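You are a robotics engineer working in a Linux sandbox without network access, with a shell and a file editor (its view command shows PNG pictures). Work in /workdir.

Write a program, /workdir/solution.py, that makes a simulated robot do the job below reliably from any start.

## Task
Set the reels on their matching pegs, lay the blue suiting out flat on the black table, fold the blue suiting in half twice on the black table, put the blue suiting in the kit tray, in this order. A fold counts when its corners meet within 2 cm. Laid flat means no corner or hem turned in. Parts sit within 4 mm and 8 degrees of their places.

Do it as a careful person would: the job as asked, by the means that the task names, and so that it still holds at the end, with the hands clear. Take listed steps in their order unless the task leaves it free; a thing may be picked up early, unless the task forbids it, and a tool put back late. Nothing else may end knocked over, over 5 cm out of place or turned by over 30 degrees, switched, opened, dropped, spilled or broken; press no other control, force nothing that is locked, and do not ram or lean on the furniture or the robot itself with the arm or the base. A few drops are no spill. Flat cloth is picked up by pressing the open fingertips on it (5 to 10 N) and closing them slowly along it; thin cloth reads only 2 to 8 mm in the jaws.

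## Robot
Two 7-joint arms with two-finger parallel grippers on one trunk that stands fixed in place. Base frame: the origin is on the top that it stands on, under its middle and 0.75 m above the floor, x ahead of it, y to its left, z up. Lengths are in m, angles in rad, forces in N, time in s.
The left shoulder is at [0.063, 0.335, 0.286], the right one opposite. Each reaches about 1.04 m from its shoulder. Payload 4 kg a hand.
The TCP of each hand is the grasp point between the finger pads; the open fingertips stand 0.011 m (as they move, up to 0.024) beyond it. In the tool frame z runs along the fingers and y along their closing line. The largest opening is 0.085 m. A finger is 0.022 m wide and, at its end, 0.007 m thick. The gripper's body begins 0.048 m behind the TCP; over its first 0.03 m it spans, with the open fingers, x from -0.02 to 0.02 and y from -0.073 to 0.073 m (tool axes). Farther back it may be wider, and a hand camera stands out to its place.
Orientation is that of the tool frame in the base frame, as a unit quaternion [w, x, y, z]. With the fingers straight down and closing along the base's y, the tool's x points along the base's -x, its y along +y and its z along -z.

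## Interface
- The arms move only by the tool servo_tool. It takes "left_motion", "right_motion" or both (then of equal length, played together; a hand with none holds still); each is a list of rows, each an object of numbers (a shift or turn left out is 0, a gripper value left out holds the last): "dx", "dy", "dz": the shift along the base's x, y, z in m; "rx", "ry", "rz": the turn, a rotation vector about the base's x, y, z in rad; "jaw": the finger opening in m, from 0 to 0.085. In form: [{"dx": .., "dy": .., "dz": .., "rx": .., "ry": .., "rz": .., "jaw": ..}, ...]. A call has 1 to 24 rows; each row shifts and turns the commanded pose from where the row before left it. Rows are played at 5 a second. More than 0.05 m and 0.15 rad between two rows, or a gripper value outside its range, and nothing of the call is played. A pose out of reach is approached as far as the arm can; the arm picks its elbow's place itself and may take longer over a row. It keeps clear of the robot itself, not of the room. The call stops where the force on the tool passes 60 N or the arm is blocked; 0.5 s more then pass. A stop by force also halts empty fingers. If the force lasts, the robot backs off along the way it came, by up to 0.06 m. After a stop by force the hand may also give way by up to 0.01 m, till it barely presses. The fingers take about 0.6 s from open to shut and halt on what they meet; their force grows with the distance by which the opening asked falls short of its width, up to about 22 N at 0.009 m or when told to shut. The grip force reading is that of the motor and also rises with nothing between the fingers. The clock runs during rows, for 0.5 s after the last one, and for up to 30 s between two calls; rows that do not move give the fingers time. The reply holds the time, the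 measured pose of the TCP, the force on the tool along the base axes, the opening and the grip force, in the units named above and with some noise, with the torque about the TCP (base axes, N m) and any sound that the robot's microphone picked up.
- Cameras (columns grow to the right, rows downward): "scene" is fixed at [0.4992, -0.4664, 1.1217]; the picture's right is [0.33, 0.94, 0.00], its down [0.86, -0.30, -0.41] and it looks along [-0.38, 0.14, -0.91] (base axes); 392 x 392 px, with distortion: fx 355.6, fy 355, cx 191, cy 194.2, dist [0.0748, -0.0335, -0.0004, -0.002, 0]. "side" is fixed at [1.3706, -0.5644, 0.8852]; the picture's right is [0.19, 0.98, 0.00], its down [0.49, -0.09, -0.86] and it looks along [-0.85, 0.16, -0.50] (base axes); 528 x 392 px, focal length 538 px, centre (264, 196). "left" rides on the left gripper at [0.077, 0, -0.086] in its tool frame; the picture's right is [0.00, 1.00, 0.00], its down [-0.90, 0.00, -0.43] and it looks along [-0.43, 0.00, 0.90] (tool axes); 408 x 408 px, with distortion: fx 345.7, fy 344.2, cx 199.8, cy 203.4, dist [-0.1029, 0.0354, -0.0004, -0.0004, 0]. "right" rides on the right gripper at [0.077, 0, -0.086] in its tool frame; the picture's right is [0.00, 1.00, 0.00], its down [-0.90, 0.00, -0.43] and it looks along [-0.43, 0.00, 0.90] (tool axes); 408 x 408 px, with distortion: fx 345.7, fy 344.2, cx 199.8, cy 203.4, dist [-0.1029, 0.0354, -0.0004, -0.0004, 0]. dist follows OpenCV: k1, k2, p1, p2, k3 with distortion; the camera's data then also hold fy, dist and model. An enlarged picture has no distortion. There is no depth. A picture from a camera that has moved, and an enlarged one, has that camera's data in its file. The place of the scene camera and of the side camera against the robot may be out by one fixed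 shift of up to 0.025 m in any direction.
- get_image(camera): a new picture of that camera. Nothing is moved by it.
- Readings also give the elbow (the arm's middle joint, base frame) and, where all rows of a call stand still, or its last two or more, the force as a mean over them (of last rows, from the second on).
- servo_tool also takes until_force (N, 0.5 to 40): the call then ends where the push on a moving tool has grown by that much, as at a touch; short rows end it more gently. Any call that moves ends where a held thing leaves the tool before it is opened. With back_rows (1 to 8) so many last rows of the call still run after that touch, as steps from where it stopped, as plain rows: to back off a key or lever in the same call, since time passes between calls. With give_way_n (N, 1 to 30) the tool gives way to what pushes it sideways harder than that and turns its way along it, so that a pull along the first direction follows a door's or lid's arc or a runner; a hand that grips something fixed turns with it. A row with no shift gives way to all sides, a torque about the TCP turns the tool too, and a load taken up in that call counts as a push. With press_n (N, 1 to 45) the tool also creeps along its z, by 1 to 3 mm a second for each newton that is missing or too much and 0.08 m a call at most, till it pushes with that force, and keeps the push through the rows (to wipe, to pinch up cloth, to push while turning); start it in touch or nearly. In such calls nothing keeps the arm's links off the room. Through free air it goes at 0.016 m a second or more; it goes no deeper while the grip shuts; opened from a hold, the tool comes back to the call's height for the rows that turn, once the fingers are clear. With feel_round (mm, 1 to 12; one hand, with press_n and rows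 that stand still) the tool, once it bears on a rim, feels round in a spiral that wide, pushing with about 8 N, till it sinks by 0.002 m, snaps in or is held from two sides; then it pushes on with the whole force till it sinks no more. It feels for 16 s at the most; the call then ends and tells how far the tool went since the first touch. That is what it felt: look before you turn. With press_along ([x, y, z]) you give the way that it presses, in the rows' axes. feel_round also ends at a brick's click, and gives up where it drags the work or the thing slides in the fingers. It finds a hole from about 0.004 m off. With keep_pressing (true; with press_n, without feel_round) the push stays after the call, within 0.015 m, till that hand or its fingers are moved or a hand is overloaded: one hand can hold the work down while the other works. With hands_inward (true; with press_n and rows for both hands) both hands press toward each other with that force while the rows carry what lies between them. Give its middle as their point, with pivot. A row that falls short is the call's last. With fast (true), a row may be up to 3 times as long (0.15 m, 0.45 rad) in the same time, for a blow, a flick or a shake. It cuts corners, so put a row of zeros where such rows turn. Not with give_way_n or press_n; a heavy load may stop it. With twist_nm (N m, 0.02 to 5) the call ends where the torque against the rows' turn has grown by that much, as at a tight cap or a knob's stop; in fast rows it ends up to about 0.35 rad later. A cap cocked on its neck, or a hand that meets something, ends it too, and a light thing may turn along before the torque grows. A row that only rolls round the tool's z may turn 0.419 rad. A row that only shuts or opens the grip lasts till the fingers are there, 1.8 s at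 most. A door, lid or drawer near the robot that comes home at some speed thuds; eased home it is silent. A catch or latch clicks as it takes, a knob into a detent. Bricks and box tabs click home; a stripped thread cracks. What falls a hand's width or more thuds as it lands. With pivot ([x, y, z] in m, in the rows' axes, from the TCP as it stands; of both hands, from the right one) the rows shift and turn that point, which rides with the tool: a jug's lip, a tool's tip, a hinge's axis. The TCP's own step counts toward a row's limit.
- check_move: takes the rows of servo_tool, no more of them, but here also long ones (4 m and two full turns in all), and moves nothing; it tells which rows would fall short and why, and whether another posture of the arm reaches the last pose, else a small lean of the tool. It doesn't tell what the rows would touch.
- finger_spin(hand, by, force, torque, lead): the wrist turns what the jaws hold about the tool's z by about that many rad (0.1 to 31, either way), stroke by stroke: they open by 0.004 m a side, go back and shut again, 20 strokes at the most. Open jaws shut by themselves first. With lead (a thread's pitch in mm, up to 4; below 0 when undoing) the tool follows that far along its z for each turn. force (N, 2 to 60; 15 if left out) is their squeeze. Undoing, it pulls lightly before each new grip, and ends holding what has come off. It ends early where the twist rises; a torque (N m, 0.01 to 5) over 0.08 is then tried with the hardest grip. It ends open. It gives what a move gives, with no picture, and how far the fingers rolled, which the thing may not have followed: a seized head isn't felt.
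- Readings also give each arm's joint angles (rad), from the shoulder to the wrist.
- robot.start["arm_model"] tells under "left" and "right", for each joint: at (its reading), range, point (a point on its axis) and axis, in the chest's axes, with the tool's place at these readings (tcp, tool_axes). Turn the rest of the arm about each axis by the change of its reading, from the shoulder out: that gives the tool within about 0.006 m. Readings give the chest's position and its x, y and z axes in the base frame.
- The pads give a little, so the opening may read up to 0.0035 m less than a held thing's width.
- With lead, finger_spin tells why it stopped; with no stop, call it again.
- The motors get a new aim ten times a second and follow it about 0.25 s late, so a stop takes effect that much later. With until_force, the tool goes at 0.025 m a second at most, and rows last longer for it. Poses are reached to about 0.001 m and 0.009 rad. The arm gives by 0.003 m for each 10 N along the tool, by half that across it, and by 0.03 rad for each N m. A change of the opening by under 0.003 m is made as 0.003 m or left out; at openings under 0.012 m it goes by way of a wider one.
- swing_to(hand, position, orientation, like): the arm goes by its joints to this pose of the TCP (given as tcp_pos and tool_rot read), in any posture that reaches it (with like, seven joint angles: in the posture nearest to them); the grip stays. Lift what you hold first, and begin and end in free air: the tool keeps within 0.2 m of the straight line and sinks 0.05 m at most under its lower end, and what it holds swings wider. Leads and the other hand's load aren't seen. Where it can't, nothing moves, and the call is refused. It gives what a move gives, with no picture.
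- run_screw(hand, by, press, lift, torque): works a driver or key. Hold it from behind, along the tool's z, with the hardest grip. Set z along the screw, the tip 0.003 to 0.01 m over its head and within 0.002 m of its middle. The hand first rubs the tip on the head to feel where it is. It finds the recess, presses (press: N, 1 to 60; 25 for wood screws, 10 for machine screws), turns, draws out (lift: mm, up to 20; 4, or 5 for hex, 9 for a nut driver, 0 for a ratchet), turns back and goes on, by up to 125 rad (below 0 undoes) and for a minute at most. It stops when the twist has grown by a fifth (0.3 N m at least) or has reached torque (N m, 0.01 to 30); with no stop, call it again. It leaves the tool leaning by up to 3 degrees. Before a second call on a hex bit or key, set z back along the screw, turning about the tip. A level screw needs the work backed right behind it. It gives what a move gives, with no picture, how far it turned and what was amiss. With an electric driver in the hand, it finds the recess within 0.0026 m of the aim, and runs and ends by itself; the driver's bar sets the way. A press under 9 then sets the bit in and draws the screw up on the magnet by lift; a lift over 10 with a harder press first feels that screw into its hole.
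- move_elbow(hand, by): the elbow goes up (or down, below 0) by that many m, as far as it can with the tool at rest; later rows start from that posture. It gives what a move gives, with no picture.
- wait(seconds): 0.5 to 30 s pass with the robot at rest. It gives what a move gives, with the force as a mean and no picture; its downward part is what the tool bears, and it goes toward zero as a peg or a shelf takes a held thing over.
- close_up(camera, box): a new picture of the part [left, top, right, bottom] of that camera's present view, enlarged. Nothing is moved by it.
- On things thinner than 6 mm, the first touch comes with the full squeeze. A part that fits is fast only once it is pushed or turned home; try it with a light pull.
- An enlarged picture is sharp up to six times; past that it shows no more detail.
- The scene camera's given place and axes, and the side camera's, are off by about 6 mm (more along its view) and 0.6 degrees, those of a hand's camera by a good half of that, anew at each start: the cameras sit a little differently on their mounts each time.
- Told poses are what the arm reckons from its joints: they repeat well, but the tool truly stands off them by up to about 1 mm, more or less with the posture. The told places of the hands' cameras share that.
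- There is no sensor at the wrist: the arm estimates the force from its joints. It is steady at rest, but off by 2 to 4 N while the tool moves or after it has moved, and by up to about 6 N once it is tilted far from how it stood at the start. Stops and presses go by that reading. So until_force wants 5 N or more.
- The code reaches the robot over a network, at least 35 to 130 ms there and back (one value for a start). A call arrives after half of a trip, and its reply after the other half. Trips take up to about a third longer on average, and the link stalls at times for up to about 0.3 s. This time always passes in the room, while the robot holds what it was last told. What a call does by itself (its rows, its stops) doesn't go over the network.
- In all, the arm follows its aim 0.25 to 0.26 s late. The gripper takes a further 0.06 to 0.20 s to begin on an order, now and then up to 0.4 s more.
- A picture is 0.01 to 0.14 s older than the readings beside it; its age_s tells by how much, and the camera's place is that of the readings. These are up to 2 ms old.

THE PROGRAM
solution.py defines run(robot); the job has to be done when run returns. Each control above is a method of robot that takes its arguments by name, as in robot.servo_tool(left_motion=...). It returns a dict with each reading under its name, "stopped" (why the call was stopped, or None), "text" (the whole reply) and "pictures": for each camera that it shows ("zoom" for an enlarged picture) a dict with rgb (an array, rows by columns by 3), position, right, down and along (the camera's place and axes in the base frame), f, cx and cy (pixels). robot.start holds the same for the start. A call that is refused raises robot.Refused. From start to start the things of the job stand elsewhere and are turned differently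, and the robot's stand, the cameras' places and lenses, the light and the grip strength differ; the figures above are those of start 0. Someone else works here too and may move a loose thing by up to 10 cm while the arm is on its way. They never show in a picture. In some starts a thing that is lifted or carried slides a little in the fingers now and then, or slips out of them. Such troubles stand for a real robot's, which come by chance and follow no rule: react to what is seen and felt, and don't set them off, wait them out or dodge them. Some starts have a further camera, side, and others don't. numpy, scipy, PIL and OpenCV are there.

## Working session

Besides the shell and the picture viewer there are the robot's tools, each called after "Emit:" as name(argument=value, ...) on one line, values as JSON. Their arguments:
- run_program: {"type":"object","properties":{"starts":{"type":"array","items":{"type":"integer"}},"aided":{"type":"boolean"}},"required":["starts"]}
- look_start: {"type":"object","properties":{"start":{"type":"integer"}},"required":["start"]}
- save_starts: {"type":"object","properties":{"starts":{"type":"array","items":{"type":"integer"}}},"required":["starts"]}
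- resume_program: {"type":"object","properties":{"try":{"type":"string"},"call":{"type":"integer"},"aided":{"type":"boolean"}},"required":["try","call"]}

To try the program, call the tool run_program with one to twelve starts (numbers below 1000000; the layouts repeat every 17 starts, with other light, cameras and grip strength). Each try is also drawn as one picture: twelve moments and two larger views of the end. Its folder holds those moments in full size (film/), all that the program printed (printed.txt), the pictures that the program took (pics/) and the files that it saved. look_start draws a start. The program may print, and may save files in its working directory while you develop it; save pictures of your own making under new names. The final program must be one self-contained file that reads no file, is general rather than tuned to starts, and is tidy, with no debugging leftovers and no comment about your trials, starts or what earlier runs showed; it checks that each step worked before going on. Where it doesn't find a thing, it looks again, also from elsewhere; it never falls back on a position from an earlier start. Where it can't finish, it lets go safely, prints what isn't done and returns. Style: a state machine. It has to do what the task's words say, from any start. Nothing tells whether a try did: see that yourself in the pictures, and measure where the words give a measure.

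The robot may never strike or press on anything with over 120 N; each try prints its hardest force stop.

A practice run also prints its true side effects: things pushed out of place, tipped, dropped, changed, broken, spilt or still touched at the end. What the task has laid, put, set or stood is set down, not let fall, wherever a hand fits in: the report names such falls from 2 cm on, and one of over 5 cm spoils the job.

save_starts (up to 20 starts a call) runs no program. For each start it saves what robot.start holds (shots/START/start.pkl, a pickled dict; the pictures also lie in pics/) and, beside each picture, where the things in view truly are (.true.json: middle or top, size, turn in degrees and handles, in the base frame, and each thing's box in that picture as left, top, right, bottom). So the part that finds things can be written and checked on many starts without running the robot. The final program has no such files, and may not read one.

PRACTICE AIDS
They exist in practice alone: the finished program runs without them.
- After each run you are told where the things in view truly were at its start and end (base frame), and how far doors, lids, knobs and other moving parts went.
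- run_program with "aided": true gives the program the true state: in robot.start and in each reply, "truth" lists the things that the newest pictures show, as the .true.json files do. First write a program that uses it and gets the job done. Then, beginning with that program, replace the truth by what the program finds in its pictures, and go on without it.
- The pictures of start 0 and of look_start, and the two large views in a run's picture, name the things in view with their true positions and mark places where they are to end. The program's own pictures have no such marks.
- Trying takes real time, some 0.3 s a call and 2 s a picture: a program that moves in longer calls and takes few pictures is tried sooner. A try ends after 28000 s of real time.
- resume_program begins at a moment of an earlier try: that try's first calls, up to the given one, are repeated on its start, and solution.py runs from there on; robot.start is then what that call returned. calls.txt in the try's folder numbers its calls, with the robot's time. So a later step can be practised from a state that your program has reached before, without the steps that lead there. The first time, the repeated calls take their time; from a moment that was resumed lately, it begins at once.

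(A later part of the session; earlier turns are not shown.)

Emit:
run_program(starts=[1,8,9,10,13,15], aided=true)

```text
start 1: the program ran to its end; ended at 321 s after 460 calls; force stops 1, the hardest at 60 N; side effects: none; picture: runs/033_start1/film.png
truly, at the start (base frame, m): kit tray middle [0.199, -0.074, 0.02], turned 3.0 degrees; cream thread reel middle [0.252, -0.142, 0.031], turned 3.0 degrees; teal thread reel middle [0.147, -0.139, 0.031], turned 3.0 degrees; orange thread reel middle [0.156, -0.056, 0.031], turned 3.0 degrees; purple thread reel middle [0.254, -0.06, 0.031], turned 3.0 degrees; blue suiting middle [0.022, -0.807, 0.014], its own corners [[-0.07, -0.821, 0.0], [-0.02, -0.708, 0.0], [-0.008, -0.748, 0.003], [0.1, -0.916, 0.0]], 28% lying open; black table top [-0.057, -0.128, 0.0], turned 90.0 degrees; kit tray top [0.2, -0.105, 0.005], turned 3.0 degrees
truly, at the end (base frame, m): kit tray middle [0.199, -0.074, 0.02], turned 3.0 degrees; cream thread reel middle [0.252, -0.142, 0.031], turned 3.0 degrees; teal thread reel middle [0.147, -0.139, 0.031], turned 3.0 degrees; orange thread reel middle [0.156, -0.056, 0.031], turned 3.0 degrees; purple thread reel middle [0.254, -0.06, 0.031], turned 3.0 degrees; blue suiting middle [0.254, -0.567, 0.002], its own corners [[0.108, -0.713, 0.0], [0.173, -0.454, 0.0], [0.382, -0.496, -0.012], [0.396, -0.7, -0.015]], 84% lying open; black table top [-0.057, -0.128, 0.0], turned 90.0 degrees; kit tray top [0.2, -0.105, 0.005], turned 3.0 degrees

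start 8: the program ran to its end; ended at 191 s after 159 calls; force stops 0; side effects: none; picture: runs/033_start8/film.png
truly, at the start (base frame, m): kit tray middle [0.21, -0.091, 0.02], turned 165.0 degrees; cream thread reel middle [0.181, -0.01, 0.031], turned 165.0 degrees; teal thread reel middle [0.28, -0.045, 0.031], turned 165.0 degrees; orange thread reel middle [0.246, -0.121, 0.031], turned 165.0 degrees; purple thread reel middle [0.153, -0.088, 0.031], turned 165.0 degrees; blue suiting middle [0.03, -0.778, 0.014], its own corners [[-0.055, -0.815, 0.008], [-0.048, -0.7, 0.02], [-0.013, -0.707, 0.0], [0.144, -0.828, 0.0]], 27% lying open; black table top [-0.057, -0.128, 0.0], turned 90.0 degrees; kit tray top [0.218, -0.061, 0.005], turned 165.0 degrees
truly, at the end (base frame, m): kit tray middle [0.21, -0.091, 0.02], turned 165.0 degrees; cream thread reel middle [0.181, -0.01, 0.031], turned 165.0 degrees; teal thread reel middle [0.28, -0.045, 0.031], turned 165.0 degrees; orange thread reel middle [0.246, -0.121, 0.031], turned 165.0 degrees; purple thread reel middle [0.153, -0.088, 0.031], turned 165.0 degrees; blue suiting middle [0.216, -0.603, 0.001], its own corners [[0.073, -0.752, 0.005], [0.364, -0.745, 0.001], [0.365, -0.458, 0.0], [0.073, -0.46, 0.0]], 98% lying open; black table top [-0.057, -0.128, 0.0], turned 90.0 degrees; kit tray top [0.218, -0.061, 0.005], turned 165.0 degrees

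start 9: the program ran to its end; ended at 236 s after 174 calls; force stops 1, the hardest at 60 N; side effects: none; picture: runs/033_start9/film.png
truly, at the start (base frame, m): kit tray middle [0.235, -0.069, 0.02], turned -8.0 degrees; cream thread reel middle [0.274, -0.146, 0.031], turned -8.0 degrees; teal thread reel middle [0.171, -0.122, 0.031], turned -8.0 degrees; orange thread reel middle [0.196, -0.043, 0.031], turned -8.0 degrees; purple thread reel middle [0.292, -0.065, 0.031], turned -8.0 degrees; blue suiting middle [0.091, -0.721, 0.015], its own corners [[0.005, -0.743, 0.01], [0.025, -0.647, 0.023], [0.046, -0.659, 0.004], [0.211, -0.792, 0.0]], 28% lying open; black table top [-0.057, -0.129, 0.0], turned 90.0 degrees; kit tray top [0.231, -0.099, 0.005], turned -8.0 degrees
truly, at the end (base frame, m): kit tray middle [0.235, -0.069, 0.02], turned -8.0 degrees; cream thread reel middle [0.274, -0.146, 0.031], turned -8.0 degrees; teal thread reel middle [0.171, -0.122, 0.031], turned -8.0 degrees; orange thread reel middle [0.196, -0.043, 0.031], turned -8.0 degrees; purple thread reel middle [0.292, -0.065, 0.031], turned -8.0 degrees; blue suiting middle [0.254, -0.626, 0.005], its own corners [[0.299, -0.814, 0.008], [0.113, -0.627, 0.005], [0.327, -0.469, 0.013], [0.155, -0.591, 0.002]], 45% lying open; black table top [-0.057, -0.129, 0.0], turned 90.0 degrees; kit tray top [0.231, -0.099, 0.005], turned -8.0 degrees

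start 10: the program ran to its end; ended at 140 s after 135 calls; force stops 0; side effects: none; picture: runs/033_start10/film.png
truly, at the start (base frame, m): kit tray middle [0.232, -0.001, 0.02], turned 5.0 degrees; cream thread reel middle [0.289, -0.066, 0.031], turned 5.0 degrees; teal thread reel middle [0.183, -0.068, 0.031], turned 5.0 degrees; orange thread reel middle [0.189, 0.015, 0.031], turned 5.0 degrees; purple thread reel middle [0.287, 0.016, 0.031], turned 5.0 degrees; blue suiting middle [0.02, -0.748, 0.014], its own corners [[-0.062, -0.771, 0.0], [-0.028, -0.649, 0.0], [-0.01, -0.704, 0.012], [0.107, -0.856, 0.0]], 30% lying open; black table top [-0.057, -0.129, 0.0], turned 90.0 degrees; kit tray top [0.235, -0.032, 0.005], turned 5.0 degrees
truly, at the end (base frame, m): kit tray middle [0.232, -0.001, 0.02], turned 5.0 degrees; cream thread reel middle [0.289, -0.066, 0.031], turned 5.0 degrees; teal thread reel middle [0.183, -0.068, 0.031], turned 5.0 degrees; orange thread reel middle [0.189, 0.015, 0.031], turned 5.0 degrees; purple thread reel middle [0.287, 0.016, 0.031], turned 5.0 degrees; blue suiting middle [0.193, -0.616, 0.001], its own corners [[0.04, -0.757, 0.004], [0.335, -0.765, 0.0], [0.347, -0.48, 0.0], [0.057, -0.467, 0.002]], 98% lying open; black table top [-0.057, -0.129, 0.0], turned 90.0 degrees; kit tray top [0.235, -0.032, 0.005], turned 5.0 degrees

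start 13: the program ran to its end; ended at 227 s after 178 calls; force stops 0; side effects: none; picture: runs/033_start13/film.png
truly, at the start (base frame, m): kit tray middle [0.204, -0.096, 0.02], turned -172.0 degrees; cream thread reel middle [0.144, -0.034, 0.031], turned -172.0 degrees; teal thread reel middle [0.249, -0.027, 0.031], turned -172.0 degrees; orange thread reel middle [0.248, -0.11, 0.031], turned -172.0 degrees; purple thread reel middle [0.15, -0.116, 0.031], turned -172.0 degrees; blue suiting middle [0.029, -0.827, 0.015], its own corners [[-0.064, -0.821, 0.001], [0.007, -0.726, 0.0], [0.001, -0.757, 0.011], [0.103, -0.94, -0.003]], 28% lying open; black table top [-0.057, -0.129, 0.0], turned 90.0 degrees; kit tray top [0.2, -0.066, 0.005], turned -172.0 degrees
truly, at the end (base frame, m): kit tray middle [0.204, -0.096, 0.02], turned -172.0 degrees; cream thread reel middle [0.144, -0.034, 0.031], turned -172.0 degrees; teal thread reel middle [0.249, -0.027, 0.031], turned -172.0 degrees; orange thread reel middle [0.248, -0.11, 0.031], turned -172.0 degrees; purple thread reel middle [0.15, -0.116, 0.031], turned -172.0 degrees; blue suiting middle [0.255, -0.6, 0.002], its own corners [[0.112, -0.745, 0.007], [0.349, -0.739, 0.001], [0.323, -0.478, 0.011], [0.165, -0.484, 0.0]], 82% lying open; black table top [-0.057, -0.129, 0.0], turned 90.0 degrees; kit tray top [0.2, -0.066, 0.005], turned -172.0 degrees

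start 15: the program ran to its end; ended at 136 s after 134 calls; force stops 0; side effects: none; picture: runs/033_start15/film.png
truly, at the start (base frame, m): kit tray middle [0.219, -0.066, 0.02], turned 11.0 degrees; cream thread reel middle [0.281, -0.125, 0.031], turned 11.0 degrees; teal thread reel middle [0.177, -0.137, 0.031], turned 11.0 degrees; orange thread reel middle [0.174, -0.054, 0.031], turned 11.0 degrees; purple thread reel middle [0.272, -0.044, 0.031], turned 11.0 degrees; blue suiting middle [0.103, -0.827, 0.013], its own corners [[0.011, -0.819, 0.0], [0.063, -0.729, 0.0], [0.069, -0.783, 0.008], [0.19, -0.947, -0.003]], 32% lying open; black table top [-0.057, -0.128, 0.0], turned 90.0 degrees; kit tray top [0.225, -0.096, 0.005], turned 11.0 degrees
truly, at the end (base frame, m): kit tray middle [0.219, -0.066, 0.02], turned 11.0 degrees; cream thread reel middle [0.281, -0.125, 0.031], turned 11.0 degrees; teal thread reel middle [0.177, -0.137, 0.031], turned 11.0 degrees; orange thread reel middle [0.174, -0.054, 0.031], turned 11.0 degrees; purple thread reel middle [0.272, -0.044, 0.031], turned 11.0 degrees; blue suiting middle [0.202, -0.602, 0.001], its own corners [[0.355, -0.733, 0.0], [0.068, -0.76, 0.0], [0.048, -0.468, 0.0], [0.341, -0.448, 0.0]], 98% lying open; black table top [-0.057, -0.128, 0.0], turned 90.0 degrees; kit tray top [0.225, -0.096, 0.005], turned 11.0 degrees
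```

```bash
cd /workdir && ls src dev && wc -l src/*.py
```

```text
dev:
b.sh
chain.py
e1.py
e10.py
e11.py
e12.py
e13.py
e14.py
e15.py
e16.py
e17.py
e18.py
e19.py
e2.py
e3.py
e4.py
e5.py
e6.py
e7.py
e8.py
e9.py
hook.py
last.sh
lib0.py
mont.py
t1.py
tc.py
te.py
tt.py
tv.py
tz.py
vr.py
vz.py
x1.py
x2.py
x3.py
x4.py
x5.py
x6.py
x7.py

src:
10_head.py
20_geometry.py
30_rig.py
40_cloth_vision.py
50_tray_vision.py
60_reels.py
70_flat.py
90_job.py
   17 src/10_head.py
  116 src/20_geometry.py
  184 src/30_rig.py
  138 src/40_cloth_vision.py
  213 src/50_tray_vision.py
  145 src/60_reels.py
  208 src/70_flat.py
   51 src/90_job.py
 1072 total
```

```bash
cd /workdir && cat src/10_head.py src/20_geometry.py src/30_rig.py
```

```text
"""Reels onto their pegs; the blue suiting laid flat, folded twice and put in the kit tray.

The job is a state machine (class Job). Every state starts from a fresh look, so a slip or a
thing that was moved only sends it back to the state that deals with what is seen then.
"""
import math
from collections import Counter
from contextlib import suppress

import cv2
import numpy as np
from scipy import ndimage
from scipy.optimize import least_squares, linear_sum_assignment
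from scipy.spatial.transform import Rotation

deg = math.radians


# ---------------------------------------------------------------- geometry and cameras

FINGERS_DOWN = np.diag([-1.0, 1.0, -1.0])


def unit(v):
    return np.asarray(v, float) / max(np.linalg.norm(v), 1e-9)


def heading(angle):
    return np.array([math.cos(angle), math.sin(angle)])


def bearing(v):
    return math.atan2(v[1], v[0])


def left_of(v):
    return np.array([-v[1], v[0]])


def nearest_turn(angle, to, period=2 * math.pi):
    """The angle, give or take whole periods, that lies nearest to another."""
    return to + (angle - to + period / 2) % period - period / 2


def ramp(x, zero, one):
    return np.clip((x - zero) / (one - zero), 0.0, 1.0)


def pose(xy, z, yaw, tilt=0.0, roll=0.0):
    """A hand pose. The jaws close across yaw, tilt leans the wrist toward yaw, and roll leans it
    toward the right of yaw."""
    return np.array([xy[0], xy[1], z, yaw, tilt, roll], float)


def tool_axes(p):
    return Rotation.from_euler("ZYX", p[3:]).as_matrix() @ FINGERS_DOWN


def project(picture, points):
    """Pixels at which a picture shows points of the base frame."""
    d = np.asarray(points, float) - picture["position"]
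    depth = np.maximum(d @ picture["along"], 1e-3)
    x, y = d @ picture["right"] / depth, d @ picture["down"] / depth
    if picture.get("dist") is not None:
        k1, k2, p1, p2, k3 = picture["dist"]
        r2 = np.minimum(x * x + y * y, 1.0)
        k = 1 + r2 * (k1 + r2 * (k2 + r2 * k3))
        x, y = x * k + 2 * p1 * x * y + p2 * (r2 + 2 * x * x), y * k + p1 * (r2 + 2 * y * y) + 2 * p2 * x * y
    return np.stack([picture["f"] * x + picture["cx"], picture.get("fy", picture["f"]) * y + picture["cy"]], -1)


def on_level(picture, pixels, z):
    """Where the sight lines of pixels meet the level z."""
    pixels = np.asarray(pixels, float)
    camera = np.array([[picture["f"], 0, picture["cx"]], [0, picture.get("fy", picture["f"]), picture["cy"]], [0, 0, 1]])
    dist = np.array(picture["dist"] if picture.get("dist") is not None else [0.0] * 5, float)
    flat = cv2.undistortPoints(pixels.reshape(-1, 1, 2), camera, dist).reshape(pixels.shape)
    rays = flat[..., :1] * picture["right"] + flat[..., 1:] * picture["down"] + picture["along"]
    origin = np.asarray(picture["position"], float)
    return origin[:2] + rays[..., :2] * (z - origin[2]) / rays[..., 2:]


def remounted(picture, mount):
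    """A picture with its camera shifted and turned, in its own axes, by these six numbers."""
    axes = np.array([picture["right"], picture["down"], picture["along"]], float).T
    right, down, along = (axes @ Rotation.from_rotvec(mount[3:]).as_matrix()).T
    return {**picture, "position": picture["position"] + axes @ mount[:3], "right": right, "down": down, "along": along}


class TopView:
    """A picture redrawn on a level plane: rows run along x, columns along y."""

    def __init__(self, picture, centre, size, z=0.0, step=0.001):
        self.step, self.origin = step, np.asarray(centre, float)[:2] - size / 2
        ticks = np.arange(int(size / step)) * step
        self.x, self.y = np.meshgrid(self.origin[0] + ticks, self.origin[1] + ticks, indexing="ij")
        u, v = np.moveaxis(project(picture, np.dstack([self.x, self.y, np.full_like(self.x, z)])), -1, 0).astype(np.float32)
        rgb = np.asarray(picture["rgb"], np.float32)
        self.seen = (u >= 0) & (v >= 0) & (u <= rgb.shape[1] - 1) & (v <= rgb.shape[0] - 1)
        self.rgb = cv2.remap(rgb, u, v, cv2.INTER_LINEAR, borderMode=cv2.BORDER_REPLICATE)

    def points(self, cells):
        return self.origin + np.asarray(cells, float) * self.step

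    def sample(self, field, points):
        cells = (np.asarray(points, float) - self.origin) / self.step
        return ndimage.map_coordinates(field, np.moveaxis(cells, -1, 0), order=1, mode="nearest")


def blur(image, sigma):
    return cv2.GaussianBlur(np.asarray(image, np.float32), (0, 0), sigma)


def disc(radius):
    return cv2.getStructuringElement(cv2.MORPH_ELLIPSE, (2 * radius + 1, 2 * radius + 1))


def closed(mask, radius):
    return cv2.morphologyEx(mask.astype(np.uint8), cv2.MORPH_CLOSE, disc(radius)) > 0


def opened(mask, radius):
    return cv2.morphologyEx(mask.astype(np.uint8), cv2.MORPH_OPEN, disc(radius)) > 0


def grown(mask, radius):
    return cv2.dilate(mask.astype(np.uint8), disc(radius)) > 0


def largest(mask):
    labels, count = ndimage.label(mask)
    return labels == 1 + np.argmax(np.bincount(labels.ravel())[1:]) if count else mask


# ---------------------------------------------------------------- the robot

HANDS = ("left", "right")
HAND_CAMERA = np.array([0.077, 0.0, -0.086])  # in the tool frame
CAMERA_SQUINT = 0.444  # between a hand camera's view and its fingers
HAND_LENGTH = 0.307  # wrist to TCP
ARM_LENGTH = 0.72  # shoulder to wrist
ONE_PLY = 0.001  # the least opening that tells of cloth in the jaws


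class Trouble(Exception):
    """A step didn't go as planned; the job lets go and looks again."""


class Rig:
    """Moves by absolute poses, and pictures of places."""

    def __init__(self, robot):
        self.robot, self.now = robot, dict(robot.start)
        chest, axes = np.array(self.now["chest position"]), np.array(self.now["chest axes"])
        self.shoulder = {h: chest + np.array(self.now["arm_model"][h]["point"][1]) @ axes for h in HANDS}
        self.base = {h: (chest + np.array(self.now["arm_model"][h]["point"][0]) @ axes)[:2] for h in HANDS}
        self.yaw = {h: self.easy_yaw(h, self.now[h + "_tcp_pos"]) for h in HANDS}
        self.lens, self.mount = {}, {h: np.zeros(6) for h in HANDS}

    def call(self, tool, **arguments):
        try:
            reply = getattr(self.robot, tool)(**arguments)
        except self.robot.Refused as refusal:
            raise Trouble(f"{tool} was refused: {refusal}") from None
        self.now.update(reply)
        return reply

    def gap(self, hand):
        return self.now[hand + "_finger_gap"]

    def pose(self, hand):
        w, x, y, z = self.now[hand + "_tool_rot"]
        yaw, tilt, roll = Rotation.from_matrix(Rotation.from_quat([x, y, z, w]).as_matrix() @ FINGERS_DOWN).as_euler("ZYX")
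        self.yaw[hand] = nearest_turn(yaw, self.yaw[hand])
        return np.array([*self.now[hand + "_tcp_pos"], self.yaw[hand], tilt, roll])

    def easy_yaw(self, hand, xy):
        """The yaw at which the wrist is in the middle of its range."""
        return bearing(np.asarray(xy[:2]) - self.base[hand]) + math.pi

    def play(self, rows, **options):
        """Plays {hand: rows}. Tells whether a touch that was asked for ended it."""
        for k in range(0, max(map(len, rows.values())), 24):
            stopped = self.call("servo_tool", **{h + "_motion": r[k:k + 24] for h, r in rows.items()}, **options)["stopped"]
            for hand in rows:
                self.pose(hand)
            if stopped and "until_force" in options and "left the tool" not in stopped:
                return True
            if stopped:
                raise Trouble(stopped)
        return False

    def rows(self, ways, step, turn, jaw):
        """Rows that take the hands together through {hand: poses}."""
        tracks = {h: [self.pose(h)] for h in ways}
        for targets in zip(*ways.values()):
            spans = [(tracks[h][-1], np.asarray(t, float)) for h, t in zip(ways, targets)]
            n = max(max(np.linalg.norm((b - a)[:3]) / step, np.abs(b - a)[3:].sum() / turn) for a, b in spans)
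            for h, (a, b) in zip(ways, spans):
                tracks[h] += list(np.linspace(a, b, max(1, math.ceil(n)) + 1)[1:])
        rows = {h: [] for h in ways}
        for h, track in tracks.items():
            for a, b in zip(track, track[1:]):
                spin = Rotation.from_matrix(tool_axes(b) @ tool_axes(a).T).as_rotvec()
                row = dict(zip(("dx", "dy", "dz", "rx", "ry", "rz"), map(float, [*(b - a)[:3], *spin])))
                rows[h].append(row if jaw is None else {**row, "jaw": float(jaw)})
        return rows

    def move(self, ways, step=0.048, jaw=None, strict=True, **options):
        touched = self.play(self.rows(ways, step, 0.145, jaw), **options)
        for h, way in ways.items():
            miss = self.pose(h) - way[-1]
            if strict and not touched and (np.linalg.norm(miss[:3]) > 0.008 or np.abs(miss[3:]).max() > 0.08):
                raise Trouble(f"the {h} hand fell short of its pose")
        return touched

    def reaches(self, ways, jaw=None):
        rows = self.rows(ways, 0.5, 1.2, jaw)
        return "every row is in reach" in self.call("check_move", **{h + "_motion": r for h, r in rows.items()})["text"]

    def trim(self, hand, target):
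        """Takes out the millimetre that a move may leave."""
        miss = target[:3] - self.pose(hand)[:3]
        if np.linalg.norm(miss) > 0.0005:
            self.shift([hand], miss)

    def route(self, hand, target, height):
        """Poses that lead up to a height, round the arm's own base, and down to the target."""
        start = self.pose(hand)
        a, b = start[:2] - self.base[hand], target[:2] - self.base[hand]
        way = [np.r_[start[:2], max(start[2], height), start[3:]], np.r_[target[:2], max(target[2], height), target[3:]]]
        way = list(np.linspace(*way, 4))
        for p, s in zip(way, np.linspace(0, 1, 4)):
            radius = np.linalg.norm(a) * (1 - s) + np.linalg.norm(b) * s
            p[:2] = self.base[hand] + radius * heading(bearing(a) * (1 - s) + bearing(b) * s)
        return way + [target]

    def travel(self, targets, height=0.09, **options):
        self.move({h: self.route(h, t, height) for h, t in targets.items()}, **options)

    def shift(self, hands, by, rows=1, jaw=None, **options):
        row = dict(zip(("dx", "dy", "dz"), (float(v) / rows for v in by)), **({} if jaw is None else {"jaw": float(jaw)}))
        return self.play({h: [row] * rows for h in hands}, **options)

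    def rise(self, hands, z):
        """Lifts hands that are to hold nothing, whatever leaves the fingers on the way."""
        for _ in range(4):
            low = {h: [np.r_[self.pose(h)[:2], z, self.pose(h)[3:]]] for h in hands if self.pose(h)[2] < z - 0.01}
            if low:
                with suppress(Trouble):
                    self.move(low, step=0.03)

    def camera_pose(self, xy, height, yaw):
        """The hand pose that puts its camera over a place, looking nearly straight down."""
        p = pose(xy, height, yaw, 0.3)
        p[:3] -= tool_axes(p) @ HAND_CAMERA
        return p

    def picture(self, camera):
        self.lens[camera] = self.call("get_image", camera=camera)["pictures"][camera]
        return remounted(self.lens[camera], self.mount.get(camera, np.zeros(6)))

    def close_up(self, hand, point, size):
        """An enlarged picture of a square of that size around a point."""
        lens = self.lens.get(hand) or self.robot.start.get("pictures", {}).get(hand) or self.picture(hand)
        p = self.pose(hand)
        axes = tool_axes(p)
        s, c = math.sin(CAMERA_SQUINT), math.cos(CAMERA_SQUINT)
        lens = {**lens, "position": p[:3] + axes @ HAND_CAMERA, "right": axes[:, 1], "down": axes @ [-c, 0, -s], "along": axes @ [-s, 0, c]}
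        side = min(lens["rgb"].shape[:2])
        half = min(side / 2, 0.5 * size * lens["f"] / ((np.asarray(point) - lens["position"]) @ lens["along"]))
        u, v = np.clip(project(lens, point), half, side - half)
        box = [int(u - half), int(v - half), int(u + half), int(v + half)]
        return remounted(self.call("close_up", camera=hand, box=box)["pictures"]["zoom"], self.mount[hand])

    def pinch(self, targets, opening, creep=(0.0, 0.0)):
        """Presses the open fingertips on the table at {hand: pose}, closes them slowly while the
        hand creeps on by that much, and lifts a little. Tells the openings that are left."""
        n = math.ceil(opening / 0.0048)
        rows = [{"jaw": float(j), "dx": float(creep[0] / n), "dy": float(creep[1] / n), "rz": 0.001 * (-1) ** k}
                for k, j in enumerate(np.linspace(opening, 0, n + 1)[1:])]
        empty = list(targets)
        for force in (7.0, 10.0):
            level = {h: np.r_[targets[h][:2], touch_height(targets[h][4]) - 0.003, targets[h][3:]] for h in empty}
            self.travel(level, height=0.075, jaw=opening)
            press = {"press_n": force, "press_along": [0, 0, -1]}
            self.play({h: [{"jaw": opening}] * 3 for h in empty}, **press)
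            self.play({h: rows + [{"rz": 0.001}] for h in empty}, **press)
            self.shift(empty, [0, 0, 0.014], rows=2)
            empty = [h for h in targets if self.gap(h) < ONE_PLY]
            if not empty:
                return [self.gap(h) for h in targets]
            say('  missed', empty)
        raise Trouble("the pinch took no cloth")

    def let_go(self, hands, away):
        """Opens low over the table, and leaves the way the cloth was laid."""
        dx, dy = (float(v) for v in away)
        rows = [{"jaw": 0.028}, {"dx": dx, "dy": dy, "dz": 0.004}, {"dx": dx, "dy": dy, "dz": 0.02}, {"dz": 0.045}]
        self.play({h: rows for h in hands})

    def pin(self, hand, spot, yaw):
        """Presses the shut fingertips on the table."""
        self.travel({hand: pose(spot, touch_height(0) - 0.001, yaw)}, height=0.075, jaw=0.0)
        self.play({hand: [{"jaw": 0.0}] * 2}, press_n=6.0)

    def slide(self, hand, by):
        """Draws pinned cloth along the table, and lifts off."""
        n = max(1, math.ceil(np.linalg.norm(by) / 0.012))
        self.play({hand: [{"dx": float(by[0] / n), "dy": float(by[1] / n)}] * n}, press_n=6.0, until_force=15)
        self.rise([hand], 0.08)


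def touch_height(tilt):
    """The TCP's height when the shut fingertips touch the table."""
    return 0.0245 * math.cos(tilt) + 0.011 * abs(math.sin(tilt))
```

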